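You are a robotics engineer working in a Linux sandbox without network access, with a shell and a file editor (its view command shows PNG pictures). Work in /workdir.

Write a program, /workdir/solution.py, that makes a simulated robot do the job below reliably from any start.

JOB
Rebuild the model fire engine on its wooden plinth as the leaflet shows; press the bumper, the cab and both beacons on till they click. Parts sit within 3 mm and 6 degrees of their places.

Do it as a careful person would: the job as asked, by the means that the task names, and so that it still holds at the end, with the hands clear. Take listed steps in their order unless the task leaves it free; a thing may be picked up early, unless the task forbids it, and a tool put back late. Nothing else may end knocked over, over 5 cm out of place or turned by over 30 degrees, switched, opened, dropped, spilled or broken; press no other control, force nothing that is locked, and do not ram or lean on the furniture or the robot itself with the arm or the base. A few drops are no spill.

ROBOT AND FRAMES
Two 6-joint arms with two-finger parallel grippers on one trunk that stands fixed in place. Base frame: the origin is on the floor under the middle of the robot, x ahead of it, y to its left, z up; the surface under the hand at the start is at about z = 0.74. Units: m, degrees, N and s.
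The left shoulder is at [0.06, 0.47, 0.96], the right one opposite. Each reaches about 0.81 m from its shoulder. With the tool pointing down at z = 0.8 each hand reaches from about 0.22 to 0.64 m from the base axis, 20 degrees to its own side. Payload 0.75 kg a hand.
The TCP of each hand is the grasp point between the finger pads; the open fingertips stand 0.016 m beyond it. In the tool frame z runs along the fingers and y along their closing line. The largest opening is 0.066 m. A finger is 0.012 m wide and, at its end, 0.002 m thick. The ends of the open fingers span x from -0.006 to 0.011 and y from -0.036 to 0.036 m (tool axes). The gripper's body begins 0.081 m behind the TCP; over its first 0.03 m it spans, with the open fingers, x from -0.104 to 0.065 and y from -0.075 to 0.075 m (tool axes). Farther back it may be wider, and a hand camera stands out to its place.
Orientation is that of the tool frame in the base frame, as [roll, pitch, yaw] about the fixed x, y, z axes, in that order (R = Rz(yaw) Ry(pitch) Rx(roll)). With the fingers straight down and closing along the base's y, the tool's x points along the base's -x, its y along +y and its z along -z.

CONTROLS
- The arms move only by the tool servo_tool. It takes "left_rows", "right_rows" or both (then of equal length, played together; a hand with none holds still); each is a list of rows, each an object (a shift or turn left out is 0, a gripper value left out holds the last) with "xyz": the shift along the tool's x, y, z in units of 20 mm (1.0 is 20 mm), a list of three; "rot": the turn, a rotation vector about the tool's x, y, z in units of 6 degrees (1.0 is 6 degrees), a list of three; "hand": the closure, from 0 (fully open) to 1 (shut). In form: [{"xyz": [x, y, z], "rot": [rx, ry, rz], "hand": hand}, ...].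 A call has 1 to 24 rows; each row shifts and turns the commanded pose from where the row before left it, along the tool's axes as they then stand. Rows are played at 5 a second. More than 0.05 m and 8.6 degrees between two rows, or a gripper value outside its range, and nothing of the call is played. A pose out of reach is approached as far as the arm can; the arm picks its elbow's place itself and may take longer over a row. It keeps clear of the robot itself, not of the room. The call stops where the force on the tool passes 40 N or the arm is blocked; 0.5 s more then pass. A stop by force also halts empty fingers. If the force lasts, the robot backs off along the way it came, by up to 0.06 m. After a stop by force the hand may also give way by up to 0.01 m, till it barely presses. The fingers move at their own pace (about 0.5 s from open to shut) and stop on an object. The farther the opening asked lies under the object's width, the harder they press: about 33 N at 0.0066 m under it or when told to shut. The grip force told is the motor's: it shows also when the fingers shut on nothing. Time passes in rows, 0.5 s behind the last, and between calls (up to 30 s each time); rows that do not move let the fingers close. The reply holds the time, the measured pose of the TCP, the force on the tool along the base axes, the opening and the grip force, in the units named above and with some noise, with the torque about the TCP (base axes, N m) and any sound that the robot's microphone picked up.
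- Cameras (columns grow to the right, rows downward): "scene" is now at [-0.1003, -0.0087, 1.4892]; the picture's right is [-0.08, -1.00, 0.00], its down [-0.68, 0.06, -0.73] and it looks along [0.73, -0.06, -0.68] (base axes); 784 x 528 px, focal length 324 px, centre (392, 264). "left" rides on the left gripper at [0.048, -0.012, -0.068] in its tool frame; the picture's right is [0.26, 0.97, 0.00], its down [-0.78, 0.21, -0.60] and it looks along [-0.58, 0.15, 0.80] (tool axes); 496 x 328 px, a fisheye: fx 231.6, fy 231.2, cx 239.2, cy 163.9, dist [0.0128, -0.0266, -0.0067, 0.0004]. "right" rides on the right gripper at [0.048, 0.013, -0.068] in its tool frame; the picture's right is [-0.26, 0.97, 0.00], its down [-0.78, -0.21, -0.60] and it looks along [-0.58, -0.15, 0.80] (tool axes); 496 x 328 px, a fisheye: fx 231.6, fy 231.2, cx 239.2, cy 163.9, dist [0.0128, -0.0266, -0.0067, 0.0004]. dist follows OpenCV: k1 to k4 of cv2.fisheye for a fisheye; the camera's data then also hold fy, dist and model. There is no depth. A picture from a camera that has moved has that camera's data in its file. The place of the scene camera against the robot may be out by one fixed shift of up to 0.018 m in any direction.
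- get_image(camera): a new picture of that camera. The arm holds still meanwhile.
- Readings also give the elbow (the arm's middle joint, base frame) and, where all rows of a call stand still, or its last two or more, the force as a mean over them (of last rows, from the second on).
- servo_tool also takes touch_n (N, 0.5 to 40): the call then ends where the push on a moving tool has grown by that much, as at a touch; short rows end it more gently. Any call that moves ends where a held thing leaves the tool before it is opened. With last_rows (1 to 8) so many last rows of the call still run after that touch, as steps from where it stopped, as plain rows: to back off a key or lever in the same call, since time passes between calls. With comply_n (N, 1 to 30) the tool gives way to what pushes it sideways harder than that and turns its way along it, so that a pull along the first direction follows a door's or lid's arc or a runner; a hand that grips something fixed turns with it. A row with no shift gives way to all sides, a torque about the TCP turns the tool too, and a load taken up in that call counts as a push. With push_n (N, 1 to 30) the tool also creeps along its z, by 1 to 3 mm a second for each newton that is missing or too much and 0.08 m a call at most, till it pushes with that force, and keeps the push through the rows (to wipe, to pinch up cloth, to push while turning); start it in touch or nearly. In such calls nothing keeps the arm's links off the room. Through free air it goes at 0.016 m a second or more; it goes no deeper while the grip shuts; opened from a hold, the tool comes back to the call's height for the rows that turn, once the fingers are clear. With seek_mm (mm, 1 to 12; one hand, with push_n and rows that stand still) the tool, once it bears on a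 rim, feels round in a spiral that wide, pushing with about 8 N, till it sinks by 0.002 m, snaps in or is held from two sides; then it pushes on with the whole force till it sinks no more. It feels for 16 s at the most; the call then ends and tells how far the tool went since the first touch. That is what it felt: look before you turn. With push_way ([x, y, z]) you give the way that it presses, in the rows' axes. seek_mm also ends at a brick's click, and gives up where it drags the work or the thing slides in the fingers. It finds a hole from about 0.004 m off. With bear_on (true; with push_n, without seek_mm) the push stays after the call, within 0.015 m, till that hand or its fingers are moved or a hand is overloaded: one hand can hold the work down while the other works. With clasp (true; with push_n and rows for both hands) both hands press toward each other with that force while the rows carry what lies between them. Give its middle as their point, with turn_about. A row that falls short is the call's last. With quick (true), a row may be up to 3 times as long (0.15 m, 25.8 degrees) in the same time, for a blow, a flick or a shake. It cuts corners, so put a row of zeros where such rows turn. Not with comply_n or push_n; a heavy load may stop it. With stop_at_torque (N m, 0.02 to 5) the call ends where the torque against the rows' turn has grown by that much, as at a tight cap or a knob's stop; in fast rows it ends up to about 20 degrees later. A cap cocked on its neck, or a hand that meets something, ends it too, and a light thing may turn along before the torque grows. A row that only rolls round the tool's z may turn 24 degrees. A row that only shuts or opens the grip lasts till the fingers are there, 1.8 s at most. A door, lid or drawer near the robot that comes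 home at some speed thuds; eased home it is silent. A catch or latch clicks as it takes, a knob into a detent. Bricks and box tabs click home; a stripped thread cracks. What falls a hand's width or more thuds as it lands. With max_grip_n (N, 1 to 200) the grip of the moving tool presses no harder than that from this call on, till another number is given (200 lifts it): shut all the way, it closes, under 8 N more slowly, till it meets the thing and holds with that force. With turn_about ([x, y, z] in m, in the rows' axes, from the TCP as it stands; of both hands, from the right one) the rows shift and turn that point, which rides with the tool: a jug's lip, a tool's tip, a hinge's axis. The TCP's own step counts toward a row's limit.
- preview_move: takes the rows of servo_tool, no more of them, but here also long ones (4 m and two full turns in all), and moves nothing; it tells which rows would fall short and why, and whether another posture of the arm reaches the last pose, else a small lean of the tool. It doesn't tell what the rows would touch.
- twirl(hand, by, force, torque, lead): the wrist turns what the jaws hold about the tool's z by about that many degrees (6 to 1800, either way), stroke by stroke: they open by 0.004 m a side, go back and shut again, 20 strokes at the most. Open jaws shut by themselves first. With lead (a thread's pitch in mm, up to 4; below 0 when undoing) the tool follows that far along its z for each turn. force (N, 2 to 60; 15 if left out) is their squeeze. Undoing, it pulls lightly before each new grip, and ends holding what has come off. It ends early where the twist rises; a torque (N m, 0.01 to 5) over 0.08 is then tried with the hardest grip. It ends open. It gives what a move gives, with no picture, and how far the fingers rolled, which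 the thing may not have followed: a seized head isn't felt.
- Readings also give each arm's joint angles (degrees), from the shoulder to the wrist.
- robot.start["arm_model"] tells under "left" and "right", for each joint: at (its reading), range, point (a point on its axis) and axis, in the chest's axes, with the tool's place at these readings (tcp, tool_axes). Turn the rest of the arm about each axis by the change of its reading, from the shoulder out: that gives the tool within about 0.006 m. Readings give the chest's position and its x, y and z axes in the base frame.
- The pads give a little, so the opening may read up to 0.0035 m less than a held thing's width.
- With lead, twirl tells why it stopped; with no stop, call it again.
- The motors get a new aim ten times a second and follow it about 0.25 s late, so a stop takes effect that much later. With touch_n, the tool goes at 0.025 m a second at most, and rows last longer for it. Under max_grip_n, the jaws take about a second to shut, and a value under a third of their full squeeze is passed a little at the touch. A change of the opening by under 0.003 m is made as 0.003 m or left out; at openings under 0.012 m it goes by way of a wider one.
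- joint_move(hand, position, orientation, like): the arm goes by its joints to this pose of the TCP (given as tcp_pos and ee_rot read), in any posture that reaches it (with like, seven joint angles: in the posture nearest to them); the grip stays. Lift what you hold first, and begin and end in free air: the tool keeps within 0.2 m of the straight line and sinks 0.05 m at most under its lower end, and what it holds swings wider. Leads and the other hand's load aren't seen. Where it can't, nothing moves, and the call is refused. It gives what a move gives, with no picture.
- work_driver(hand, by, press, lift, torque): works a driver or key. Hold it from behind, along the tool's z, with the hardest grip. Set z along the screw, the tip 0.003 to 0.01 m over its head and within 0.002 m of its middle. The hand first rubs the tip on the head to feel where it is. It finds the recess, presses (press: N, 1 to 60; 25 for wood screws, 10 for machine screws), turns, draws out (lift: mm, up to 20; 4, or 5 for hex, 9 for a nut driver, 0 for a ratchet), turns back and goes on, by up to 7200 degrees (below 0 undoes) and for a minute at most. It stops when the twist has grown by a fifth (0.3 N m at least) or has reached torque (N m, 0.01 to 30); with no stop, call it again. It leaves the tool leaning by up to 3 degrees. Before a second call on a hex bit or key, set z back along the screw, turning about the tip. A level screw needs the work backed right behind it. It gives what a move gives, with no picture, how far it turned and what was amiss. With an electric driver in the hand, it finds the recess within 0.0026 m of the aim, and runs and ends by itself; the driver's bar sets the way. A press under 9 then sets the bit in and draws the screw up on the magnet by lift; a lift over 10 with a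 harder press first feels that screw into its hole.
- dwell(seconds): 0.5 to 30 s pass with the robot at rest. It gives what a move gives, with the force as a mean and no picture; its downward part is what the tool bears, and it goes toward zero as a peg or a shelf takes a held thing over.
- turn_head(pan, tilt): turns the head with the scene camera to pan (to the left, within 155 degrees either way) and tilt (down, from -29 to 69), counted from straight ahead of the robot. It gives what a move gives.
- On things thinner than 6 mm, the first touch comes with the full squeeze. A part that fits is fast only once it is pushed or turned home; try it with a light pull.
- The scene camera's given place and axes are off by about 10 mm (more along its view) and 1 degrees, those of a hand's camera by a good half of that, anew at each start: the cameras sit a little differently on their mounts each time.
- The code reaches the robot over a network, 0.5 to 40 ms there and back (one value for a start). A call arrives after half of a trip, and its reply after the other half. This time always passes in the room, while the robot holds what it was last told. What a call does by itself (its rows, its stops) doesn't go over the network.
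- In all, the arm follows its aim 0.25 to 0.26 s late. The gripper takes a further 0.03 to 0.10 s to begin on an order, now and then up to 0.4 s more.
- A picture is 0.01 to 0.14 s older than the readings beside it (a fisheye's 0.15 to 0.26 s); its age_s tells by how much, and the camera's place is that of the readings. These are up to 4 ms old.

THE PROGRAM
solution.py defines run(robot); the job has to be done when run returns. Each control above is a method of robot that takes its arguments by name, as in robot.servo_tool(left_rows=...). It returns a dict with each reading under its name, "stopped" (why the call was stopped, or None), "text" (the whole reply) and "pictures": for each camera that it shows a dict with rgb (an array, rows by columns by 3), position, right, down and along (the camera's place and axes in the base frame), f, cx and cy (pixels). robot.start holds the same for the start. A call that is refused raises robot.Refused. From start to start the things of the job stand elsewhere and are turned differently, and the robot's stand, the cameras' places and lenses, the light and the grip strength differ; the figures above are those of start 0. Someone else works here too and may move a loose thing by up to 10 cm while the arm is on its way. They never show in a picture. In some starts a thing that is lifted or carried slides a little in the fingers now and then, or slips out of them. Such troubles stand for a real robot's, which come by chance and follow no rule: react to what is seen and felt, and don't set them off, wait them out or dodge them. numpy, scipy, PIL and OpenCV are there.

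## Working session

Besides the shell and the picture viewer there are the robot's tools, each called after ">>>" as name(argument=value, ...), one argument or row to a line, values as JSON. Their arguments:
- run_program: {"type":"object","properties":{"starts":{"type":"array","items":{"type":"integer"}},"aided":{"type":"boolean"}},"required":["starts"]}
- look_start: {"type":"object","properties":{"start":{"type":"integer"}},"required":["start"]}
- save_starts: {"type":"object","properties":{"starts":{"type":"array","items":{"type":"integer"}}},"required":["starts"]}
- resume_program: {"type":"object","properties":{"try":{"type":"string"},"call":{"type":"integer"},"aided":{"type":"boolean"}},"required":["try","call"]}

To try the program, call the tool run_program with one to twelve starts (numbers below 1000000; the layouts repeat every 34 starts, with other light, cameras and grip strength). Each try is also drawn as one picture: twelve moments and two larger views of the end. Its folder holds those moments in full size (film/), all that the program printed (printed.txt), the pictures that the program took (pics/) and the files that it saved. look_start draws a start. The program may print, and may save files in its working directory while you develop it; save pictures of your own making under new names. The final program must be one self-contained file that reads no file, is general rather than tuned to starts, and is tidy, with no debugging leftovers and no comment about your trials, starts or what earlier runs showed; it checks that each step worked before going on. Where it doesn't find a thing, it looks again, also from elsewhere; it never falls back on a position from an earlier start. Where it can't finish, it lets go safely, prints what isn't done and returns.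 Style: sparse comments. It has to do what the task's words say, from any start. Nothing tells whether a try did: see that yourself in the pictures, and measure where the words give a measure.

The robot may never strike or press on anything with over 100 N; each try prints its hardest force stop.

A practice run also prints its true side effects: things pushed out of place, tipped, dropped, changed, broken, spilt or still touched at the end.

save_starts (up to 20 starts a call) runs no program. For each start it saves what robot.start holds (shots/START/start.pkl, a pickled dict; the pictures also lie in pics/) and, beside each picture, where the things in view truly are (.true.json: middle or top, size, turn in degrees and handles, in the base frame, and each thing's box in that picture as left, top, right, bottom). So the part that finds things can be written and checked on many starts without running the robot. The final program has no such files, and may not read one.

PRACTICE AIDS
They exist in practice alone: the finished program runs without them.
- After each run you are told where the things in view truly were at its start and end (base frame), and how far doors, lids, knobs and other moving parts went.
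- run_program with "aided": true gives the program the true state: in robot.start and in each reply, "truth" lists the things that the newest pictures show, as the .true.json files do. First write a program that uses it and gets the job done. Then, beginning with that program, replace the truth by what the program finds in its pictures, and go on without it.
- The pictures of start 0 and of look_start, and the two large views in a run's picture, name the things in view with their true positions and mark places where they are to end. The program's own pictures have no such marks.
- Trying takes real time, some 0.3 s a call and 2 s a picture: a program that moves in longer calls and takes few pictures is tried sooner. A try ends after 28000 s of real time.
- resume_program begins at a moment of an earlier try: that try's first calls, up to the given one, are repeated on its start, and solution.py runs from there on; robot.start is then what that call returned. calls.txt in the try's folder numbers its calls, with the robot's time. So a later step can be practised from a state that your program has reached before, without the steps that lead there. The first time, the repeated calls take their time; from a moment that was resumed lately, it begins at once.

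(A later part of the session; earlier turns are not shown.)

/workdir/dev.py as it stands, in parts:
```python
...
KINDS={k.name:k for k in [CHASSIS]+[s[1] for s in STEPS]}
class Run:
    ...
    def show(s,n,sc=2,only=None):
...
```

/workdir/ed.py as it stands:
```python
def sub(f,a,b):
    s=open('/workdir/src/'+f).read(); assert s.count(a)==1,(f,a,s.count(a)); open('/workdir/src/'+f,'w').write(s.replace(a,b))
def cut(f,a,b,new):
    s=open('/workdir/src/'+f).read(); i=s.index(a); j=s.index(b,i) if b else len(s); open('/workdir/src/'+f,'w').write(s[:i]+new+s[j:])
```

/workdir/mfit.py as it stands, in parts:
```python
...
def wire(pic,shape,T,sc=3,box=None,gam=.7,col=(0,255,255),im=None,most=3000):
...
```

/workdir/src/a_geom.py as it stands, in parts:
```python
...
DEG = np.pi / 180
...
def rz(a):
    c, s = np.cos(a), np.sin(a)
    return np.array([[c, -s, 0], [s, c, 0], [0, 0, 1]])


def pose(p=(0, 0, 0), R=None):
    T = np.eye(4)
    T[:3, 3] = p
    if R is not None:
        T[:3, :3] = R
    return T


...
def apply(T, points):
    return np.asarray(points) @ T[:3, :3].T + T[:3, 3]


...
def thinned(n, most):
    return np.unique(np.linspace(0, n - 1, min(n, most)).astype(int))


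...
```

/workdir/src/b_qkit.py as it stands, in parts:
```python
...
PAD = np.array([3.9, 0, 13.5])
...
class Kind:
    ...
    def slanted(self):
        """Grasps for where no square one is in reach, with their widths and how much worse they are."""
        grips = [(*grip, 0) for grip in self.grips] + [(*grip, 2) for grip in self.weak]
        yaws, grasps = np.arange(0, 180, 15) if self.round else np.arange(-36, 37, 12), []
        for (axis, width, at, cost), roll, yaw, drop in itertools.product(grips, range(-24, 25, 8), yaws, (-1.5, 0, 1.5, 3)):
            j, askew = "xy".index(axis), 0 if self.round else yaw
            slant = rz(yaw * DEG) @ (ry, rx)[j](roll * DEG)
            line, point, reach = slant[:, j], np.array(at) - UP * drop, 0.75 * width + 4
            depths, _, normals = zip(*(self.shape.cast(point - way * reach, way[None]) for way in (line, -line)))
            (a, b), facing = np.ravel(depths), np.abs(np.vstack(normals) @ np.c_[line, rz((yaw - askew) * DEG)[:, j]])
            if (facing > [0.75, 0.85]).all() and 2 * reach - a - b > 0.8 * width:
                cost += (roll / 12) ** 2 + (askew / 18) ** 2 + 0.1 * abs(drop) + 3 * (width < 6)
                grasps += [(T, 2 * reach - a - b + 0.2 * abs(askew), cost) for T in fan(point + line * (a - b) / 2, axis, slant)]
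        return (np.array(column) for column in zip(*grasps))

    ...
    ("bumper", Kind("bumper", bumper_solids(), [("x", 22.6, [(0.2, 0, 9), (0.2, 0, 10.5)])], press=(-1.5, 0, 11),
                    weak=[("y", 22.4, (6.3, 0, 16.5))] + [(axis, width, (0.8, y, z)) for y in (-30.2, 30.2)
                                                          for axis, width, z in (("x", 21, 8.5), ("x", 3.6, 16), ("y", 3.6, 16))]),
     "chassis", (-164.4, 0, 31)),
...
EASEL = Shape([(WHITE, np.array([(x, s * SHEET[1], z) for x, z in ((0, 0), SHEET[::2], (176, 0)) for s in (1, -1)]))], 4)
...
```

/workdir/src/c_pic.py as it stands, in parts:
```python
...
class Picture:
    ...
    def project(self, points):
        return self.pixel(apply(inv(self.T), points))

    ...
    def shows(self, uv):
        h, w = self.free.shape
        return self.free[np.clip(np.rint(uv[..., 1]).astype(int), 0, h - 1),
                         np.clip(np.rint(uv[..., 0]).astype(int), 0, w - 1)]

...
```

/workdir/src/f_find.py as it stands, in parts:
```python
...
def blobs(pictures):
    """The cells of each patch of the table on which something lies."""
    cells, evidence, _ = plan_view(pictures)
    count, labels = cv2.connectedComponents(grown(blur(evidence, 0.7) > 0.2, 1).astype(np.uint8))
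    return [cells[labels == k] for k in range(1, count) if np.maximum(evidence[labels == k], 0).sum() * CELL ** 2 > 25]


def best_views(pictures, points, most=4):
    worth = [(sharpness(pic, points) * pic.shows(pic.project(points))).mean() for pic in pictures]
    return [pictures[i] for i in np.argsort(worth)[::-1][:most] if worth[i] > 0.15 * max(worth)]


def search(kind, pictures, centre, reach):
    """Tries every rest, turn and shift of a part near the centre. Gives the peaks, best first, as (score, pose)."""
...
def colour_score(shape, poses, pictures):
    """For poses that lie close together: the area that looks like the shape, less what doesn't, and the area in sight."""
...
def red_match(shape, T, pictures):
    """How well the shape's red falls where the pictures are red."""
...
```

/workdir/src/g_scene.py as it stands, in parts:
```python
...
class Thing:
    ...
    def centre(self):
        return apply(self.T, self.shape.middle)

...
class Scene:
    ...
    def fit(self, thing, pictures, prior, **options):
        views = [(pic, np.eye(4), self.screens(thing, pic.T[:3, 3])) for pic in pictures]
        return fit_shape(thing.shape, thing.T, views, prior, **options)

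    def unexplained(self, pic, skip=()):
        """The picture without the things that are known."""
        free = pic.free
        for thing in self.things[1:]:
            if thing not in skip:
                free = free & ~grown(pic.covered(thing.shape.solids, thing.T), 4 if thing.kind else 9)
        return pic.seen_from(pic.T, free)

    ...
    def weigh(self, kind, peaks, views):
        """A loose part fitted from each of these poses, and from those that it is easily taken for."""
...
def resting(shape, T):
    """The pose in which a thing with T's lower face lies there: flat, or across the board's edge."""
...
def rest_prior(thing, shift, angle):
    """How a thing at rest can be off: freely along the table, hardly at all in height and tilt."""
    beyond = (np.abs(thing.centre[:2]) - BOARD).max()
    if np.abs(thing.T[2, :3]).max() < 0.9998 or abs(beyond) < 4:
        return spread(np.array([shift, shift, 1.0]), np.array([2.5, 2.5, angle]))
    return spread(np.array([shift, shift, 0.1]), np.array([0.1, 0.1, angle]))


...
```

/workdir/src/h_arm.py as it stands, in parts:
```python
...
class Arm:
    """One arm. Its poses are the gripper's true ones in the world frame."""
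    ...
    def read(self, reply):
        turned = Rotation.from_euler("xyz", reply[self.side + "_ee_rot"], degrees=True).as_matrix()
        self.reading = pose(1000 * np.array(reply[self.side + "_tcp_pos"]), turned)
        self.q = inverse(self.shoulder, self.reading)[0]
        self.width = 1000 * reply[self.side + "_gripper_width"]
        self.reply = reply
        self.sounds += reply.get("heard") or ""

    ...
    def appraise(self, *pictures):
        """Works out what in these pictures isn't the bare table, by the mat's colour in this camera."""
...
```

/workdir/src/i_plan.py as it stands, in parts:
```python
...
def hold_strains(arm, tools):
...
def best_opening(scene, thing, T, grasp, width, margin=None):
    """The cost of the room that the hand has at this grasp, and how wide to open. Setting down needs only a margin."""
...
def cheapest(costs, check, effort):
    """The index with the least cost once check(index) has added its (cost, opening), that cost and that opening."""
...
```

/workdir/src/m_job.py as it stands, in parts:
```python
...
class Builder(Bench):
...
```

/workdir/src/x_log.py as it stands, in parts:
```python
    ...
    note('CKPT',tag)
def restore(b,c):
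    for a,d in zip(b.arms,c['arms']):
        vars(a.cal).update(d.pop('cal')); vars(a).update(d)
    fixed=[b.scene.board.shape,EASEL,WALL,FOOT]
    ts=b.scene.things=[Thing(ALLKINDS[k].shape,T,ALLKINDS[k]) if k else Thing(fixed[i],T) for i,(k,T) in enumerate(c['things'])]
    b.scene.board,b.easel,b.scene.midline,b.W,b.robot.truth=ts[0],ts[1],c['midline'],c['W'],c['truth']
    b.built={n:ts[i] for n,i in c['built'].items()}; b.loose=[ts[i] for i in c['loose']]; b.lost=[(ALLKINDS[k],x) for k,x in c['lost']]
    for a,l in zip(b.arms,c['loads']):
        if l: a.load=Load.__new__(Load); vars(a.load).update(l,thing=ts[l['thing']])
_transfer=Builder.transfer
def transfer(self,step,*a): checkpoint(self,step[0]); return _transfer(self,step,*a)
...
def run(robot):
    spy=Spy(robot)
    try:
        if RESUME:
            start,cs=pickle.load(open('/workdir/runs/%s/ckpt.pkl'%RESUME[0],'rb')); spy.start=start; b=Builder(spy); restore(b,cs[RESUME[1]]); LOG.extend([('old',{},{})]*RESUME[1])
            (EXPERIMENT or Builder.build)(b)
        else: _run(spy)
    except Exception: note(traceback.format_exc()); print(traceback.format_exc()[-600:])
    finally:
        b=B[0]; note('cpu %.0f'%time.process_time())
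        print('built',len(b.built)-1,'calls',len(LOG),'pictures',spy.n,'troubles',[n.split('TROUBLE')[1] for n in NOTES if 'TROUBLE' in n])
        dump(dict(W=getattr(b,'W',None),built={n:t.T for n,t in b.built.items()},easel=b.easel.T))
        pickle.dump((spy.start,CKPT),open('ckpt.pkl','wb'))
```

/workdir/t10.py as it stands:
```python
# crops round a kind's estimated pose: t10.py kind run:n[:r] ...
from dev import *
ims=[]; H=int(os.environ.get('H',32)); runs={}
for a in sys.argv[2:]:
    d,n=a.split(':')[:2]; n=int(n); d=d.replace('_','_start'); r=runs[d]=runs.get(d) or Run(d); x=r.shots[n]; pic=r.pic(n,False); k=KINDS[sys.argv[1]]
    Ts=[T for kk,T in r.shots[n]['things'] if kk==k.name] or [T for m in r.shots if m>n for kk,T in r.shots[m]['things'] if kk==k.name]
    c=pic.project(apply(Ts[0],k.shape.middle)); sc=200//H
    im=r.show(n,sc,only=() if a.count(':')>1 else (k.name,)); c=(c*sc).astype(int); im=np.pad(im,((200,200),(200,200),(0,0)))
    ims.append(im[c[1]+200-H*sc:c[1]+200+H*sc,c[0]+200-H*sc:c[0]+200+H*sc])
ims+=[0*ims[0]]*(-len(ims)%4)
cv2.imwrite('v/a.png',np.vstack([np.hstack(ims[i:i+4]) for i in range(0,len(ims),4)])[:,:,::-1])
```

```bash
cd /workdir && cat src/h_arm.py
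```

```text
# Moving an arm

OPEN = 66.0
LOWEST, HIGHEST = np.array([[-100, -95, 29, -160, 18, -165], [100, 68, 170, 160, 120, 165]]) * DEG
BIG = np.array([False, True, True, False, False, False])
STIFFNESS = 7 / DEG  # of the big joints, in N m


class Trouble(Exception):
    """Something didn't go as planned."""


def sag(q):
    return (np.array([0, 1.3 * gravity_load(q)[1], 0.65, 0, 0, 0])) * DEG


def stiction(q):
    return np.array([0.17, 0.2 + 0.65 * abs(gravity_load(q)[1]), 0.3, 0.2, 0.2, 0.2]) * DEG


class Arm:
    """One arm. Its poses are the gripper's true ones in the world frame."""

    def __init__(self, robot, side, world_from_base, scene):
        self.robot, self.side, self.scene = robot, side, scene
        self.outward = 1 if side == "left" else -1
        self.shoulder = np.array([60, 470 * self.outward, 960.0])
        self.home = inverse(self.shoulder, pose((290, 480 * self.outward, 990), ry(np.pi)))[0]
        self.sounds = ""
        self.read(robot.start)
        self.mount = inv(self.reading) @ Picture(robot.start["pictures"][side]).told
        self.cal = Calibration(self.shoulder, self.mount, world_from_base)
        self.trim, self.told = np.zeros(6), None
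        self.load, self.finger_margin, self.parked, self.mats = None, None, False, []

    def read(self, reply):
        turned = Rotation.from_euler("xyz", reply[self.side + "_ee_rot"], degrees=True).as_matrix()
        self.reading = pose(1000 * np.array(reply[self.side + "_tcp_pos"]), turned)
        self.q = inverse(self.shoulder, self.reading)[0]
        self.width = 1000 * reply[self.side + "_gripper_width"]
        self.reply = reply
        self.sounds += reply.get("heard") or ""

    @property
    def tool(self):
        return self.tool_at(self.q)

    def tool_at(self, q):
        return self.cal.camera(q) @ inv(self.mount)

    def levers(self, q, point):
        """How a point of the tool moves with each joint."""
        return np.array([apply(self.tool_at(q + d), point) - apply(self.tool_at(q), point) for d in np.eye(6) * 1e-4]).T * 1e4

    def joints(self, tool):
        return self.cal.joints(tool @ self.mount)

    def strain(self, tools, upright=1.0):
        """How awkward these tool poses are; infinite where out of reach."""
        q, span = self.cal.true_joints(tools @ self.mount)
        q = q - self.cal.x[:6]
        lean = np.arccos(np.clip(-tools[..., 2, 2], -1, 1))
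        cost = (upright * (lean / (30 * DEG)) ** 2 + (np.maximum(span - 540, 0) / 35) ** 2 + 0.3 * (q[..., 5] / np.pi) ** 2
                + (np.maximum(np.maximum(LOWEST - q, q - HIGHEST) / (15 * DEG) + 1, 0) ** 2).sum(-1))
        return np.where(((q > LOWEST) & (q < HIGHEST)).all(-1), cost, np.inf)

    def jump(self, q):
        """Goes by the joints to these readings; this also makes the commanded pose known."""
        self.told = forward(self.shoulder, q - sag(q))
        angles = Rotation.from_matrix(self.told[:3, :3]).as_euler("xyz", degrees=True)
        try:
            self.read(self.robot.joint_move(hand=self.side, position=(self.told[:3, 3] / 1000).tolist(), orientation=angles.tolist()))
        except self.robot.Refused:
            self.told = forward(self.shoulder, self.q - sag(self.q))

    def play(self, commands, **options):
        """Commands these joint angles in turn. False if the robot stopped short."""
        rows = []
        for q in commands:
            goal = forward(self.shoulder, np.clip(q, LOWEST - 7 * DEG, HIGHEST + 4 * DEG))
            whole = offset(goal, self.told)
            count = int(max(np.linalg.norm(whole[:3]) / 48, np.linalg.norm(whole[3:]) / (8.3 * DEG))) + 1
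            for _ in range(count):
                step = whole.reshape(2, 3) @ self.told[:3, :3] / count
                rows.append({"xyz": (step[0] / 20).tolist(), "rot": (step[1] / (6 * DEG)).tolist()})
                self.told = nudge(self.told, whole / count)
        return all(self.send(rows[i:i + 24], **options) for i in range(0, len(rows), 24))

    def send(self, rows, **options):
        self.read(self.robot.servo_tool(**{self.side + "_rows": rows}, **options))
        if self.reply["stopped"]:
            self.told = self.reading
            if self.load:
                self.read(self.robot.servo_tool(**{self.side + "_rows": [{"hand": 1}]}) | {"stopped": self.reply["stopped"]})
        if self.load and self.width < 1.2:
            raise Trouble("the %s slipped out" % self.load.thing.kind.name)
        return not self.reply["stopped"]

    def grip(self, opening, **options):
        return self.send([{"hand": 1 - opening / OPEN}, {}], **options)

    def glide(self, corners, pace=35.0, rest=1):
        """Runs through these poses on straight legs, easing into each."""
        commands, start, q0 = [], self.tool, self.q
        for corner in corners:
            q1 = self.joints(corner)
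            count = int(1.3 * max(np.linalg.norm((corner - start)[:3, 3]) / pace, np.abs(q1 - q0).max() / (8 * DEG))) + 1
            for u in np.arange(1, count + 1) / count:
                q = self.joints(self.between(start, corner, 0.5 * u + 0.25 * (1 - np.cos(np.pi * u))))
                commands.append(q - sag(q) + self.trim + np.clip((q1 - q0) / DEG, -1, 1) * stiction(q))
            start, q0 = corner, q1
        going = self.play(commands + commands[-1:] * rest)
        lag = self.q - sag(self.q) - inverse(self.shoulder, self.told)[0]
        if going and (np.abs(lag) > stiction(self.q) + 1.2 * DEG).any() and self.room(self.tool) > 8:
            self.trim[:] = 0
            self.jump(self.q)
        return going

    def between(self, a, b, u):
        q = self.joints(a) * (1 - u) + self.joints(b) * u
        return pose(a[:3, 3] * (1 - u) + b[:3, 3] * u, self.tool_at(q)[:3, :3])

    def room(self, tool):
        skip = [self.load.thing] if self.load else []
        gap = self.scene.hand_gap(tool, self.width, skip, 20)
        return min(gap, self.scene.gap(self.load.thing.shape, tool @ self.load.place, skip, 20)) if self.load else gap

    def clear(self, a, b, margin):
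        count = int(max(np.linalg.norm((b - a)[:3, 3]) / 15, np.abs(self.joints(b) - self.joints(a)).max() / (7 * DEG))) + 2
        return all(self.room(self.between(a, b, u)) > margin for u in np.linspace(0, 1, count))

    def route(self, start, goal):
        """Up, across at the lowest height that is free, and down."""
        least = 90 if np.linalg.norm((goal - start)[:2, 3]) > 60 and not self.load else 0
        for margin, height in itertools.product((16, 7), max(start[2, 3], goal[2, 3], least) + np.arange(0, 180, 20)):
            a, b = raised(start, height - start[2, 3]), raised(goal, height - goal[2, 3])
            if self.clear(a, b, margin) and all(self.clear(low, high, min(self.room(low) - 2, 4)) for low, high in ((start, a), (goal, b))):
                return [a, b, goal]
        return None

    def travel(self, goal):
        start = self.tool
        corners = self.route(start, goal)
        if corners is None:
            hub = pose((-60, 250 * self.outward, 200), ry(np.pi))
            legs = self.route(start, hub), self.route(hub, goal)
            if None in legs:
                raise Trouble("no free way for the %s hand" % self.side)
            corners = legs[0] + legs[1]
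        corners = [c for c, last in zip(corners, [start] + corners) if np.abs(c - last).max() > 1e-3] or [goal]
        self.parked = False
        if not self.glide(corners):
            raise Trouble("the %s arm was stopped on its way" % self.side)

    def step(self, goal, point=PAD, learn=True):
        """One small move toward the goal against the joints' friction. The big joints make up for the wrist."""
        q = self.joints(goal)
        moves = np.abs(q - self.q) > np.array([0, 0, 0, 0.3, 0.3, 0.25]) * DEG
        q = np.where(moves, q, self.q)
        J = self.levers(q, point)[:, :3]
        q[:3] += np.linalg.solve(J, apply(goal, point) - apply(self.tool_at(q), point))
        moves[:3] = np.abs(q - self.q)[:3] * np.linalg.norm(J, axis=0) > 0.25
        going = self.play([q - sag(q) + self.trim + moves * np.sign(q - self.q) * stiction(q)])
        if learn:
            self.trim = np.clip(self.trim + moves * np.clip(0.6 * (q - self.q), -0.3 * DEG, 0.3 * DEG), -DEG, DEG)
        return going

    def relax(self):
        return self.play([self.q - sag(self.q) + self.trim])

    def miss(self, goal, point=PAD):
        return apply(self.tool, point) - apply(goal, point)

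    def settle(self, goal, point=PAD, within=0.6, tries=10):
        for _ in range(tries):
            miss = self.miss(goal, point)
            if np.hypot(*miss[:2]) < within and abs(miss[2]) < 1.5 * within and np.linalg.norm(offset(self.tool, goal)[3:]) < 0.7 * DEG:
                return True
            self.step(goal, point)
        return False

    def press(self, point, enough):
        """Bears straight down on what the point touches, harder and harder and with a little rocking, till enough() holds."""
        start, hold = self.q, np.zeros(6)
        rocking = np.array([(0, 0, 0, a, b, 0) for a, b in ((1, 0), (0, 1), (-1, 0), (0, -1), (0, 0))]) * 0.6 * DEG
        for force, sway in ((6, 0), (10, 0), (14, 0), (18, 0), (18, 1), (22, 0), (26, 0), (26, 1), (30, 0)):
            torques = -force * self.levers(self.q, point)[2] / 1000
            lead = torques / STIFFNESS + np.sign(torques) * stiction(self.q)
            going = self.play(np.where(BIG, self.q + lead, start + hold) - sag(self.q) + (rocking if sway else np.zeros((2, 6))))
            hold += np.clip(start - self.q, -DEG, DEG)
            note("   press", force, sway, (self.q - start) / DEG, apply(self.tool, point), self.reply[self.side + "_force"], self.sounds)
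            if enough() or not going:
                break
        self.relax()

    def vantage(self, target, distance, wish):
        """The cost and pose of the best free view of the target. wish(headings, tilts) rates the ways to look."""
        ways = np.array(list(itertools.product(np.arange(0, 360, 10) * DEG, np.arange(0, 56, 7) * DEG, (1, 1.2, 1.45))))
        tools = np.array([pose(target, rz(heading) @ ry(np.pi - tilt)) @ pose((0, 0, -distance * farther), ry(36 * DEG))
                          for heading, tilt, farther in ways]) @ pose(-self.mount[:3, 3])
        costs = wish(ways[:, 0], ways[:, 1]) + 6 * (ways[:, 2] - 1) + self.strain(tools, 0.1)

        def check(i):
            free = self.room(tools[i]) > 14 and not self.scene.blocks(apply(tools[i], self.mount[:3, 3]), target)
            return 0 if free else np.inf, tools[i]

        return (cheapest(costs, check, 400) or (None, np.inf, None))[1:]

    def look(self):
        self.read(self.robot.dwell(seconds=0.5))
        pic = Picture(self.robot.get_image(camera=self.side)["pictures"][self.side])
        sight = sight_grid(pic, self.cal.camera(self.q), self.cal.doubt(self.q))
        if sight:
            self.cal.learn(self.q, *sight)
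        pic.T, pic.sure, pic.sightings, pic.opening = self.cal.camera(self.q), bool(sight), self.cal.sightings, self.width
        if self.finger_margin:
            self.mask_fingers(pic)
        return pic

    def appraise(self, *pictures):
        """Works out what in these pictures isn't the bare table, by the mat's colour in this camera."""
        for pic in pictures:
            mat = grown(pic.green, -3) & pic.free
            if mat.sum() > 3000:
                self.mats.append(np.median(tints(pic)[mat], 0))
        for pic in pictures:
            pic.mat = np.median(self.mats, 0)
            pic.evidence = paint_evidence(pic)
        return pictures[-1]

    def mask_fingers(self, pic):
        for T in finger_poses(pic.T @ inv(self.mount), pic.opening):
            pic.free = (pic.free & ~grown(pic.covered(FINGER.solids[:1], T), self.finger_margin)
                        & ~grown(pic.covered(FINGER.solids[1:], T), 2 * self.finger_margin))

    def fit_fingers(self, pictures):
        """Finds how the camera sits against the fingers."""
        guess = inv(nudge(self.cal.mount, self.cal.x[12:18]))
        views = []
        for pic in pictures:
            tips = pic.seen_from(np.eye(4))
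            for place in finger_poses(np.eye(4), pic.opening):
                cut = [(BLACK, block(BLACK, 25, (-10, 25), (-22, 30))[1])]
                views.append((tips.seen_from(np.eye(4), pic.frame & tips.covered(cut, guess @ place)), place, []))
        tool, _, share = fit_shape(FINGERTIP, guess, views, spread(2.5, 2.5), (14, 10, 7, 5, 3, 2, 2))
        self.mount, self.finger_margin = inv(tool), 3
        return share
```

```bash
cd /workdir && cat > ck.py <<'E'
from dev import *
_note=note
exec(open('/workdir/src/x_log.py').read().split('LOG=[]')[0])
src=open('/workdir/src/x_log.py').read(); ALLKINDS=KINDS
exec(src[src.index('def restore'):src.index('_transfer=Builder.transfer')])
class Rb:
    Refused=Exception
def builder(d,call=None):
    start,cs=pickle.load(open('/workdir/runs/%s/ckpt.pkl'%d.replace('_','_start'),'rb'))
    if call is None: return {k:c['tag'] for k,c in cs.items()}
    r=Rb(); r.start=start; b=Builder(r); restore(b,cs[call]); return b
E
cat > q1.py <<'E'
from ck import *
b=builder('019_72',212); t=[x for x in b.loose if x.kind.name=='bumper'][0]
print(t.centre,t.T[:3,0],b.built['chassis'].T[:3,3],b.easel.T[:3,3],b.easel.T[:3,0])
grasps,widths,costs=t.kind.slanted()
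c=costs+np.array([hold_strains(a,t.T@grasps) for a in b.arms])
for lo,hi in ((0,6),(6,21.9),(21.9,40)):
  for ax in (0,1):
    cc=np.where((widths>=lo)&(widths<hi)&(np.abs(grasps[:,ax,1])>.7),c,np.inf)
    f=cheapest(cc,lambda a,g:best_opening(b.scene,t,t.T,grasps[g],widths[g]),6000)
    print(lo,hi,ax,np.isfinite(cc).sum(),f and (f,widths[f[0][1]],apply(grasps[f[0][1]],PAD),(t.T@grasps[f[0][1]])[:3,2]))
E
time python3 q1.py
```

```text
[158.36 -50.42   8.67] [-1.    0.02  0.  ] [ 76.29 -41.13   0.01] [235.46  36.51  -7.99] [ 0.99 -0.12 -0.  ]
0 6 0 301 (((np.int64(1), np.int64(62107)), np.float64(8.510374573511525), np.float64(11.048965869057383)), np.float64(3.0489658690573824), array([ 0.8, 30.2, 16. ]), array([ 0.01,  0.38, -0.92]))
0 6 1 396 (((np.int64(1), np.int64(69170)), np.float64(8.050042437733453), 32), np.float64(3.0944530766621403), array([ 0.8 , 30.31, 15.98]), array([ 0.13,  0.14, -0.98]))
6 21.9 0 1218 (((np.int64(1), np.int64(52795)), np.float64(8.823355325876317), np.float64(25.38072985033528)), np.float64(20.38072985033528), array([ 1.31, 30.2 ,  8.5 ]), array([ 0.01,  0.38, -0.92]))
6 21.9 1 1113 (((np.int64(1), np.int64(69554)), np.float64(9.778971060402785), 32), np.float64(6.588281843122999), array([ 0.8, 30.2, 14.5]), array([ 0.1 ,  0.16, -0.98]))
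21.9 40 0 1994 None
21.9 40 1 47 None
real	0m8.056s
user	0m7.990s
sys	0m0.060s
```

```bash
cd /workdir && python3 - <<'E'
from ed import *
sub('b_qkit','''weak=[("y", 22.4, (6.3, 0, 16.5))] + [(axis, width, (0.8, y, z)) for y in (-30.2, 30.2)
                                                          for axis, width, z in (("x", 21, 8.5), ("x", 3.6, 16), ("y", 3.6, 16))]),''','''weak=[("y", 22.4, (6.3, 0, 13))] + [(axis, width, (0.8, y, z)) for y in (-30.2, 30.2)
                                                        for axis, width, z in (("x", 21, 8.5), ("x", 3.6, 13), ("y", 3.6, 13))]),''')
sub('b_qkit','3 * (width < 6)','6 * (width < 6)')
E
python3 q1.py; cat d4.py | cut -c1-250; grep -E '^\[(78|109|119|125)\] find' runs/019_start72/notes.txt | grep -o "('siren[^)]*)[^)]*)[^)]*)"; python3 - <<'E'
from dev import *
r=Run('019_start72'); W=r.extra['W']
for n,x in r.shots.items():
    pic=r.pic(n,False) if n<58 else None
    if pic:
        c=np.array([190,282,-2.]); d=np.linalg.norm(pic.T[:3,3]-c)
        if d<260 and pic.shows(pic.project(c)): print(n,int(d),pic.project(c).round(),end='; ')
print([ (t['name'],apply(W,np.array(t['centre'])*1000).round(1),t['yaw'],t.get('tilt')) for _,_,rr in r.log[:3] for t in rr.get('truth',[]) if t['name']=='siren'][:1])
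E
```

```text
[158.36 -50.42   8.67] [-1.    0.02  0.  ] [ 76.29 -41.13   0.01] [235.46  36.51  -7.99] [ 0.99 -0.12 -0.  ]
0 6 0 301 (((np.int64(1), np.int64(62107)), np.float64(8.510374573511525), np.float64(11.048965869057383)), np.float64(3.0489658690573824), array([ 0.8, 30.2, 16. ]), array([ 0.01,  0.38, -0.92]))
0 6 1 396 (((np.int64(1), np.int64(69170)), np.float64(8.050042437733453), 32), np.float64(3.0944530766621403), array([ 0.8 , 30.31, 15.98]), array([ 0.13,  0.14, -0.98]))
6 21.9 0 1218 (((np.int64(1), np.int64(52795)), np.float64(8.823355325876317), np.float64(25.38072985033528)), np.float64(20.38072985033528), array([ 1.31, 30.2 ,  8.5 ]), array([ 0.01,  0.38, -0.92]))
6 21.9 1 1113 (((np.int64(1), np.int64(69554)), np.float64(9.778971060402785), 32), np.float64(6.588281843122999), array([ 0.8, 30.2, 14.5]), array([ 0.1 ,  0.16, -0.98]))
21.9 40 0 1994 None
21.9 40 1 47 None
from d2 import *
def compare(found,tr,verbose=True):
    ch=[t for t in found if t.kind is CHASSIS][0]; c=tr['fire engine chassis']
    W=ch.T@inv(pose([*np.array(c['centre'][:2])*1000,0],rz(c['yaw']*DEG))); kn={k.name:n for n,k,*_ in STEPS}; bad=0
    for t in found:
        if t.kind is CHASSIS: print('  chassis',t.T[:2,3],'col %.2f share %.2f lead %.2f'%(t.score/t.area,t.share,t.lead)); continue
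        cand=[v for k,v in tr.items() if k.startswith(NAMES[kn[t.kind.name]][:-2])]
        if not cand: print('  ',t.kind.name,'no truth',t.centre); continue
        d,v=min(((np.linalg.norm((apply(W,np.array(v['centre'])*1000)-t.centre)[:2]),v) for v in cand),key=lambda p:p[0])
        a=min(abs(wrap(np.arctan2((t.T@s)[1,0],(t.T@s)[0,0])-np.arctan2(W[1,0],W[0,0])-v['yaw']*DEG)) for s in t.kind.spins)/DEG
        tilt=np.arccos(t.T[2,2])/DEG; wrong=d>5 or abs(tilt-v['tilt'])>10 or (a>10 and tilt<45); bad+=wrong
        if verbose or wrong or t.lead<.04 or t.merit<1.15: print('  %-12s d %.1f yaw %5.1f tilt %3.0f/%3.0f score %6.0f col %.2f share %.2f lead %.2f %s'%(t.kind.name,d,a,tilt,v['tilt'],t.score,t.score/t.area,t.share,t.lead,'WRONG' if wrong else ''),
    return bad
if __name__=='__main__':
  for s in map(int,sys.argv[2:]):
    r,pics,TE=prepared(s); sc=Scene(); sc.things.append(Thing(EASEL,TE)); t0=time.time()
    f=sc.detect([CHASSIS],pics); t1=time.time(); f+=sc.detect([st[1] for st in STEPS],pics)
    print(s,len(f),'time %.1f %.1f'%(t1-t0,time.time()-t1),'missing',{st[1].name for st in STEPS}-{t.kind.name for t in f}); compare(f,r.extra['truth'],int(sys.argv[1]))
('siren', ([182., 284.,   2.]), (1.1), (0.01)
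('siren', ([190., 282.,  -2.]), (0.86), (0.23)
('siren', ([190., 282.,  -2.]), (0.8), (0.21)
('siren', ([184., 282.,   2.]), (0.93), (0.07)
4 230 [94. 79.]; 5 193 [202.  84.]; 6 236 [208. 207.]; 32 155 [197. 159.]; 35 149 [205. 158.]; 37 126 [207. 163.]; 38 156 [210. 161.]; [('siren', array([186.9, 281.1,  -1.7]), 74.0, 90)]Traceback (most recent call last):
  File "<stdin>", line 2, in <module>
  File "/workdir/ed.py", line 2, in sub
    s=open('/workdir/src/'+f).read(); assert s.count(a)==1,(f,a,s.count(a)); open('/workdir/src/'+f,'w').write(s.replace(a,b))
      ~~~~^^^^^^^^^^^^^^^^^^^
FileNotFoundError: [Errno 2] No such file or directory: '/workdir/src/b_qkit'
```

```bash
cd /workdir && cat > ed.py <<'E'
def _p(f): return '/workdir/src/'+f+('' if f.endswith('.py') else '.py')
def sub(f,a,b):
    s=open(_p(f)).read(); assert s.count(a)==1,(f,a,s.count(a)); open(_p(f),'w').write(s.replace(a,b))
def cut(f,a,b,new):
    s=open(_p(f)).read(); assert s.count(a)==1,(f,a,s.count(a)); i=s.index(a); j=s.index(b,i) if b else len(s); open(_p(f),'w').write(s[:i]+new+s[j:])
E
python3 - <<'E'
from ed import *
sub('b_qkit','''weak=[("y", 22.4, (6.3, 0, 16.5))] + [(axis, width, (0.8, y, z)) for y in (-30.2, 30.2)
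                                                          for axis, width, z in (("x", 21, 8.5), ("x", 3.6, 16), ("y", 3.6, 16))]),''','''weak=[("y", 22.4, (6.3, 0, 13))] + [(axis, width, (0.8, y, z)) for y in (-30.2, 30.2)
                                                        for axis, width, z in (("x", 21, 8.5), ("x", 3.6, 13), ("y", 3.6, 13))]),''')
sub('b_qkit','3 * (width < 6)','6 * (width < 6)')
E
python3 q1.py | cut -c1-250; H=25 python3 t10.py siren 019_72:32 019_72:35 019_72:37 019_72:38 019_72:32:r 019_72:35:r 019_72:37:r 019_72:38:r 2>&1 | tail -2
```

```text
[158.36 -50.42   8.67] [-1.    0.02  0.  ] [ 76.29 -41.13   0.01] [235.46  36.51  -7.99] [ 0.99 -0.12 -0.  ]
0 6 0 280 None
0 6 1 362 (((np.int64(1), np.int64(74738)), np.float64(11.715040153679094), 32), np.float64(4.1829783341084745), array([ 0.8 , 30.22, 14.49]), array([ 0.13,  0.27, -0.95]))
6 21.9 0 1549 (((np.int64(1), np.int64(56827)), np.float64(8.823355325876317), np.float64(25.38072985033528)), np.float64(20.38072985033528), array([ 1.31, 30.2 ,  8.5 ]), array([ 0.01,  0.38, -0.92]))
6 21.9 1 1418 (((np.int64(1), np.int64(76946)), np.float64(12.632186752156004), 32), np.float64(6.588281843122999), array([ 0.8, 30.2, 13. ]), array([ 0.1 ,  0.16, -0.98]))
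21.9 40 0 1994 None
21.9 40 1 81 None
```

```bash
cd /workdir && cat > t11.py <<'E'
# raw crops round a world point: t11.py run x y z n...
from dev import *
r=Run(sys.argv[1].replace('_','_start')); c=np.array(list(map(float,sys.argv[2:5]))); H=int(os.environ.get('H',25)); sc=150//H; ims=[]
for n in map(int,sys.argv[5:]):
    p=(r.pic(n,False).project(c)*sc).astype(int); im=np.pad(r.show(n,sc,only=()),((200,200),(200,200),(0,0)))
    ims.append(im[p[1]+200-H*sc:p[1]+200+H*sc,p[0]+200-H*sc:p[0]+200+H*sc])
ims+=[0*ims[0]]*(-len(ims)%4)
cv2.imwrite('v/a.png',np.vstack([np.hstack(ims[i:i+4]) for i in range(0,len(ims),4)])[:,:,::-1])
E
python3 t11.py 019_72 187 281 -2 4 5 6 32 35 37 38
```

```text
(no output)
```

View /workdir/v/a.png

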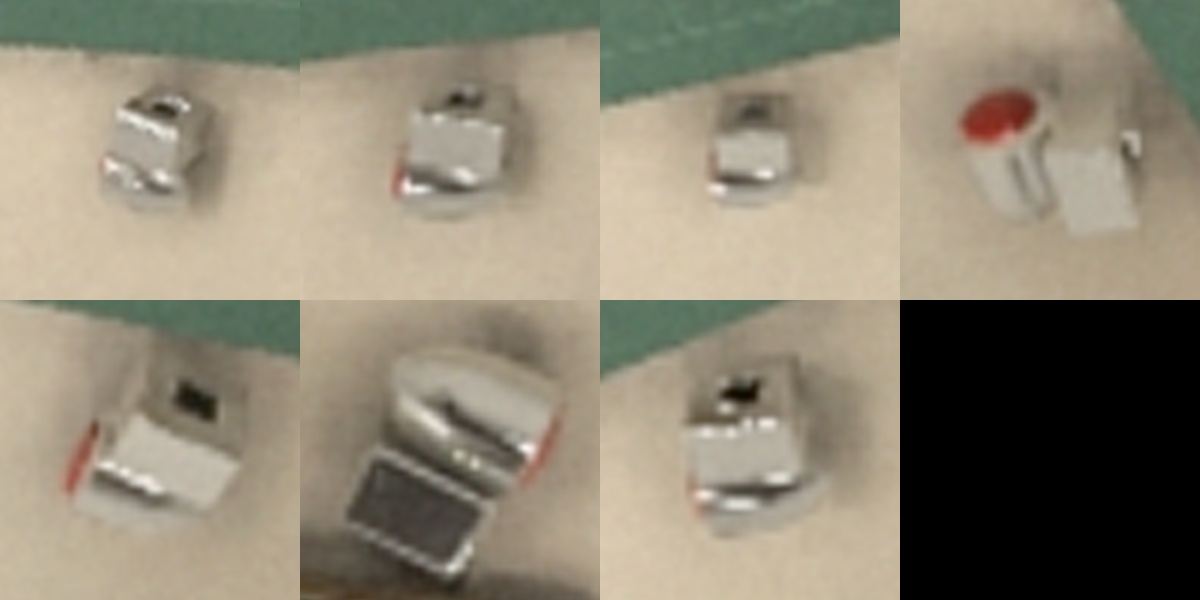

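```bash
cd /workdir && cat >> dev.py <<'E'
def appraised(r,ns):
    pics=[r.pic(n) for n in ns]
    for side in ('left','right'):
        a=Arm.__new__(Arm); a.mats=[]; some=[p for p in pics if p.side==side]
        if some: a.appraise(*some)
    return pics
def scene_at(r,n,skip=()):
    sc=Scene(); sc.things.append(Thing(EASEL,r.extra['easel']))
    sc.things+=[Thing(KINDS[k].shape,T,KINDS[k]) for k,T in r.shots[n]['things'] if k not in skip]; return sc
E
cat > q2.py <<'E'
from dev import *
k=KINDS['siren']
for d,ns,last in (('019_start72',[n for n in range(2,39)],40),):
    r=Run(d); ns=[n for n in ns if n in r.shots]; pics=appraised(r,ns); sc=scene_at(r,last,('siren',)); c=np.array([187,281,-2.])
    for upto in (23,32,35,37,38):
        views=[sc.unexplained(p) for p in pics if p.n<=upto]
        cells=min(blobs(views),key=lambda x:np.linalg.norm(x.mean(0)[:2]-c[:2])); centre,size,_=cv2.minAreaRect(cells[:,:2].astype(np.float32))
        vs=best_views(views,cells[thinned(len(cells),50)],4)
        print(upto,np.round(centre),np.round(size),[v.n for v in vs])
        pk=search(k,vs,np.array(centre),10)
        for (s,T),f in zip(pk[:5],sc.weigh(k,[T for s,T in pk[:5]],vs)): print('   %.0f'%s,f.centre.round(1),'up',f.T[2,:3].round(1),'x',f.T[:3,0].round(1),'col %.2f share %.2f red %.2f area %.0f'%(f.score/f.area,f.share,f.red,f.area))
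E
python3 q2.py; cat src/e_fit.py
```

```text
23 [188. 282.] [23. 31.] [5, 4, 6, 7]
   283 [187.1 278.1  -2.2] up [ 0.  1. -0.] x [-0.9 -0.4  0. ] col 0.62 share 0.39 red -0.00 area 441
   278 [190.7 280.6  -2.2] up [ 0. -1.  0.] x [-0.  1.  0.] col 0.63 share 0.41 red 0.31 area 440
   275 [181.9 283.6   1.5] up [0. 0. 1.] x [-1.   0.3  0. ] col 0.62 share 0.48 red 0.00 area 489
   275 [186.1 281.5  -0.5] up [ 1. -0.  0.] x [0. 0. 1.] col 0.62 share 0.43 red 0.00 area 434
   273 [184.3 282.6   1.5] up [0. 0. 1.] x [-0.7  0.7  0. ] col 0.60 share 0.47 red -0.00 area 470
32 [189. 282.] [23. 30.] [32, 5, 4, 6]
   365 [184.2 282.7   1.5] up [-0.  0.  1.] x [-0.9  0.4 -0. ] col 0.59 share 0.50 red -0.00 area 682
   358 [190.4 282.4  -2.2] up [-0. -1.  0.] x [-0.4  0.9 -0. ] col 0.63 share 0.37 red 0.77 area 598
   353 [189.8 280.5  -0.4] up [ 1. -0.  0.] x [0. 0. 1.] col 0.60 share 0.43 red 0.00 area 587
   347 [188.7 283.1  -2.2] up [-0.  1.  0.] x [ 0. -1. -0.] col 0.56 share 0.43 red -0.03 area 619
   339 [183.6 283.5   1.5] up [-0.  0.  1.] x [ 0.2  1.  -0. ] col 0.55 share 0.48 red 0.01 area 658
35 [189. 282.] [23. 30.] [35, 32, 5, 4]
   441 [190.1 282.5  -2.2] up [-0. -1.  0.] x [-0.4  0.9 -0. ] col 0.60 share 0.35 red 0.70 area 760
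   438 [184.2 282.8   1.5] up [-0.  0.  1.] x [-0.9  0.3 -0. ] col 0.52 share 0.47 red -0.00 area 859
   433 [187.8 281.2  -2.2] up [ 0.  1. -0.] x [-0.3 -0.9  0. ] col 0.56 share 0.43 red -0.02 area 785
   424 [188.6 282.7  -0.5] up [ 1.  0. -0.] x [ 0. -0.  1.] col 0.58 share 0.38 red 0.00 area 731
   419 [187.9 282.   -0.5] up [ 1.  0. -0.] x [-0.  0.  1.] col 0.58 share 0.38 red 0.00 area 710
37 [188. 282.] [24. 28.] [37, 35, 32, 5]
   589 [183.4 281.1   1.5] up [-0.  0.  1.] x [-0.4 -0.9 -0. ] col 0.51 share 0.42 red -0.02 area 1119
   588 [185.9 281.4   1.5] up [ 0. -0.  1.] x [ 0.9 -0.5  0. ] col 0.54 share 0.41 red -0.04 area 1064
   586 [183.  281.2   1.5] up [-0. -0.  1.] x [ 0.1  1.  -0. ] col 0.53 share 0.39 red 0.21 area 1116
   580 [183.9 282.5   1.5] up [-0. -0.  1.] x [-0.9  0.5 -0. ] col 0.54 share 0.42 red -0.00 area 1119
   580 [191.4 282.2  -2.2] up [ 0. -1. -0.] x [-0.3  1.   0. ] col 0.60 share 0.33 red 0.57 area 967
38 [187. 282.] [24. 30.] [37, 35, 32, 38]
   605 [190.6 282.8  -2.2] up [-0. -1. -0.] x [-0.4  0.9 -0. ] col 0.61 share 0.32 red 0.56 area 1007
   603 [182.7 283.3   1.5] up [-0. -0.  1.] x [-0.4  0.9 -0. ] col 0.54 share 0.38 red 0.03 area 1199
   590 [183.1 283.    1.5] up [ 0. -0.  1.] x [-0.8  0.6  0. ] col 0.55 share 0.39 red -0.00 area 1189
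   589 [183.7 281.1   1.5] up [-0. -0.  1.] x [-0.4 -0.9 -0. ] col 0.49 share 0.44 red -0.02 area 1183
   587 [190.5 280.4  -2.2] up [ 0.  1. -0.] x [-0.2 -1.   0. ] col 0.59 share 0.36 red -0.04 area 1012


# Fitting shapes to pictures

ALIKE = 10.0  # so many neighbouring edge points err together


def edge_hits(pic, points, tangents, reach):
    """The picture's edges across these outline points.

    Gives which points show, how a point's motion moves it across its edge (px per mm),
    and the offsets and strengths of the three best edges near each.
    """
    moved = pic.project(points[:, None] + np.concatenate([np.zeros((len(points), 1, 3)), 0.01 * tangents[:, None],
                                                          np.tile(0.01 * np.eye(3), (len(points), 1, 1))], 1))
    uv, along = moved[:, 0], unit(moved[:, 1] - moved[:, 0])
    across = along[:, ::-1] * [1, -1]
    slope = ((moved[:, 2:] - uv[:, None]) * across[:, None]).sum(2) * 100
    steps = np.arange(-reach - 1, reach + 1.1, 0.5)
    line = uv[:, None] + steps[:, None] * across[:, None]
    profile = sum(sample(pic.smooth, line + k * along[:, None]) for k in (-1.2, 0, 1.2)) / 3
    rise = np.linalg.norm(profile[:, 2:] - profile[:, :-2], axis=2)
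    a, b, c = rise[:, :-2], rise[:, 1:-1], rise[:, 2:]
    peak = (b > a) & (b >= c) & pic.shows(line[:, 2:-2])
    strength = peak * np.clip((b - 1.5) / (12 + 0.08 * profile[:, 2:-2].mean(2)), 0, 1) ** 0.7
    place = steps[2:-2] + 0.25 * (a - c) / np.minimum(a - 2 * b + c, -1e-6) * peak
    best = np.argsort(-strength / (1 + (place / reach) ** 2), axis=1)[:, :3]
    return pic.shows(uv), slope, np.take_along_axis(place, best, 1), np.take_along_axis(strength, best, 1)


def solve_edges(J, places, strengths, prior, pull, scales):
    """The step that lays outline points on edges, its information, and each point's support."""
    x, i = np.zeros(J.shape[1]), np.arange(len(J))
    for scale in scales:
        r = places - (J @ x)[:, None]
        w = strengths / (1 + (r / scale) ** 2) ** 2
        k = w.argmax(1)
        info = J.T @ (J * w[i, k, None])
        x = np.linalg.solve(info + prior, J.T @ (w[i, k] * places[i, k]) + prior @ pull)
    return x, info, (np.minimum(2 * strengths, 1) * np.exp(-(places - (J @ x)[:, None]) ** 2)).max(1)


def fit_shape(shape, T, views, prior, reaches=(4, 3, 2), anchor=None, most=260):
    """The pose near T at which the shape's outline lies on the pictures' edges.

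    Each view is (picture, the shape's place on the thing that is fitted, what may hide it). The prior
    holds the pose to the anchor. Gives the pose, its information and the share of the outline that is met.
    """
    anchor = T if anchor is None else anchor
    info, share = np.zeros((6, 6)), 0.0
    for reach in reaches:
        rows = []
        for pic, place, screens in views:
            at, eye = T @ place, pic.T[:3, 3]
            edges = shape.outline(apply(np.linalg.inv(at), eye), most)[0]
            edges = edges[pic.shows(pic.project(apply(at, edges[:, :3])))]
            for screen, S in screens:
                edges = edges[~screen.hides(apply(inv(S), eye), apply(inv(S) @ at, edges[:, :3]))]
            if len(edges) >= 4:
                points = apply(at, edges[:, :3])
                _, slope, places, strengths = edge_hits(pic, points, edges[:, 3:6] @ at[:3, :3].T, reach)
                rows.append((np.c_[slope, np.cross(points - T[:3, 3], slope)], places, strengths))
        if not rows:
            break
        J, places, strengths = (np.vstack(column) for column in zip(*rows))
        step, info, support = solve_edges(J, places, strengths, ALIKE * prior, offset(anchor, T),
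                                          np.geomspace(0.6 * reach, max(0.6, 0.25 * reach), 5))
        T, share = nudge(T, step), float(support.mean())
    return T, info / ALIKE, share
```

```bash
cd /workdir && cat > q3.py <<'E'
from dev import *
from mfit import wire
k=KINDS['siren']
r=Run('019_start72'); ns=[n for n in range(2,39) if n in r.shots]; pics=appraised(r,ns); sc=scene_at(r,40,('siren',))
vs=[sc.unexplained(p) for p in pics if p.n in (37,35,32,38)]
R=np.array([[-.4,.917,0],[0,0,-1],[0,0,0]]); R[2]=np.cross(R[0],R[1]); R=R.T
res=[]
for dx,dy,da in itertools.product((-3,-1.5,0,1.5,3),(-3,-1.5,0,1.5,3),(-15,0,15)):
    t=Thing(k.shape,resting(k.shape,pose((187+dx,281+dy,-2),rz(da*DEG)@R)@pose(-k.shape.middle)),k)
    T,_,sh=sc.fit(t,[v.whole for v in vs],rest_prior(t,3,8),reaches=(3,2,2)); s,a=colour_score(k.shape,[T],vs); res.append((sh,s[0]/a[0],red_match(k.shape,T,vs),T))
res.sort(key=lambda x:-x[0])
for sh,c,red,T in res[:40:5]: print('%.2f %.2f %.2f'%(sh,c,red),apply(T,k.shape.middle),T[:3,0])
T=res[0][3]; ims=[]
for v in vs:
    p=(v.project(apply(T,k.shape.middle))*7).astype(int); im=wire(v.whole,k.shape,T,7,im=r.show(v.n,7,only=())); ims.append(im[p[1]-170:p[1]+170,p[0]-170:p[0]+170])
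cv2.imwrite('v/a.png',np.hstack(ims)[:,:,::-1])
E
python3 q3.py
```

```text
0.38 0.51 0.15 [185.6  284.54  -2.2 ] [-0.62  0.78  0.  ]
0.37 0.53 0.13 [188.1  284.14  -2.2 ] [-0.14  0.99  0.  ]
0.36 0.45 0.04 [184.41 282.42  -2.2 ] [-0.15  0.99 -0.  ]
0.35 0.41 0.12 [188.01 278.61  -2.2 ] [-0.64  0.77  0.  ]
0.35 0.27 0.03 [185.15 277.8   -2.2 ] [-0.15  0.99  0.  ]
0.34 0.46 0.09 [184.95 282.33  -2.2 ] [-0.16  0.99 -0.  ]
0.34 0.60 0.55 [189.85 282.63  -2.2 ] [-0.39  0.92  0.  ]
0.34 0.32 0.07 [184.6  279.07  -2.2 ] [-0.14  0.99  0.  ]
```

View /workdir/v/a.png

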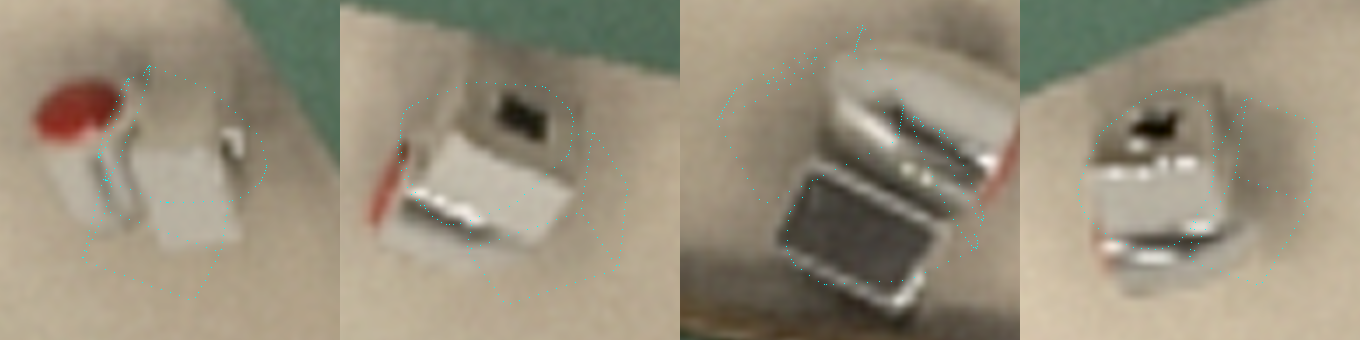

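```bash
cd /workdir && sed -i 's/\[\[-.4,.917,0\],\[0,0,-1\]/[[.28,.96,0],[0,0,1]/' q3.py && python3 q3.py && cat > q2.py <<'E'
from dev import *
k=KINDS['siren']
for d,ns,last in (('019_start72',[n for n in range(2,39)],40),):
    r=Run(d); ns=[n for n in ns if n in r.shots]; pics=appraised(r,ns); sc=scene_at(r,last,('siren',)); c=np.array([187,281,-2.])
    for upto in (23,32,38):
        views=[sc.unexplained(p) for p in pics if p.n<=upto]
        cells=min(blobs(views),key=lambda x:np.linalg.norm(x.mean(0)[:2]-c[:2])); centre,size,_=cv2.minAreaRect(cells[:,:2].astype(np.float32))
        vs=best_views(views,cells[thinned(len(cells),50)],4)
        pk=search(k,vs,np.array(centre),10); t0=time.time(); fs=sc.weigh(k,[T for s,T in pk],vs)
        print(upto,np.round(centre),np.round(size),[v.n for v in vs],len(pk),'%.1fs'%(time.time()-t0))
        for i in np.argsort([-(f.score/f.area+f.share+.6*f.red) for f in fs])[:4]:
            f=fs[i]; print('   #%d'%i,f.centre.round(1),'up',f.T[2,:3].round(1),'x',f.T[:3,0].round(1),'col %.2f share %.2f red %.2f area %.0f'%(f.score/f.area,f.share,f.red,f.area))
E
python3 q2.py
```

```text
0.58 0.65 0.68 [187.7  281.2   -2.19] [0.27 0.96 0.  ]
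0.54 0.62 0.67 [188.5  280.92  -2.2 ] [0.24 0.97 0.  ]
0.46 0.60 0.45 [187.58 279.99  -2.2 ] [0.42 0.91 0.  ]
0.45 0.62 0.55 [187.53 280.29  -2.2 ] [ 0.32  0.95 -0.  ]
0.42 0.62 0.60 [187.36 280.04  -2.2 ] [0.02 1.   0.  ]
0.40 0.62 0.57 [185.48 281.37  -2.2 ] [ 0.25  0.97 -0.  ]
0.39 0.57 0.43 [188.4  283.52  -2.2 ] [ 0.36  0.93 -0.  ]
0.38 0.50 0.57 [190.09 279.91  -2.2 ] [0.43 0.91 0.  ]
23 [188. 282.] [23. 31.] [5, 4, 6, 7] 11 0.6s
   #1 [190.7 280.6  -2.2] up [ 0. -1.  0.] x [-0.  1.  0.] col 0.63 share 0.41 red 0.31 area 440
   #2 [181.9 283.6   1.5] up [0. 0. 1.] x [-1.   0.3  0. ] col 0.62 share 0.48 red 0.00 area 489
   #16 [183.5 283.3   1.5] up [-0. -0.  1.] x [ 0.1  1.  -0. ] col 0.60 share 0.47 red 0.03 area 488
   #4 [184.3 282.6   1.5] up [0. 0. 1.] x [-0.7  0.7  0. ] col 0.60 share 0.47 red -0.00 area 470
32 [189. 282.] [23. 30.] [32, 5, 4, 6] 17 0.7s
   #8 [187.8 281.6  -2.2] up [0. 1. 0.] x [0.2 1.  0. ] col 0.68 share 0.60 red 0.80 area 385
   #1 [190.4 282.4  -2.2] up [-0. -1.  0.] x [-0.4  0.9 -0. ] col 0.63 share 0.37 red 0.77 area 598
   #13 [186.3 280.6   1.5] up [-0. -0. -1.] x [-0.2  1.  -0. ] col 0.49 share 0.34 red 0.73 area 273
   #10 [187.5 281.1  -0.5] up [ 1.  0. -0.] x [0. 0. 1.] col 0.58 share 0.56 red 0.00 area 312
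38 [187. 282.] [24. 30.] [37, 35, 32, 38] 28 1.1s
   #10 [187.8 281.2  -2.2] up [0. 1. 0.] x [0.3 1.  0. ] col 0.65 share 0.58 red 0.68 area 825
   #11 [187.  281.   -2.2] up [-0.  1. -0.] x [-0.1  1.  -0. ] col 0.64 share 0.41 red 0.59 area 800
   #0 [190.6 282.8  -2.2] up [-0. -1. -0.] x [-0.4  0.9 -0. ] col 0.61 share 0.32 red 0.56 area 1007
   #13 [189.4 282.9  -2.2] up [-0.  1.  0.] x [ 0.7  0.7 -0. ] col 0.56 share 0.41 red 0.42 area 846
```

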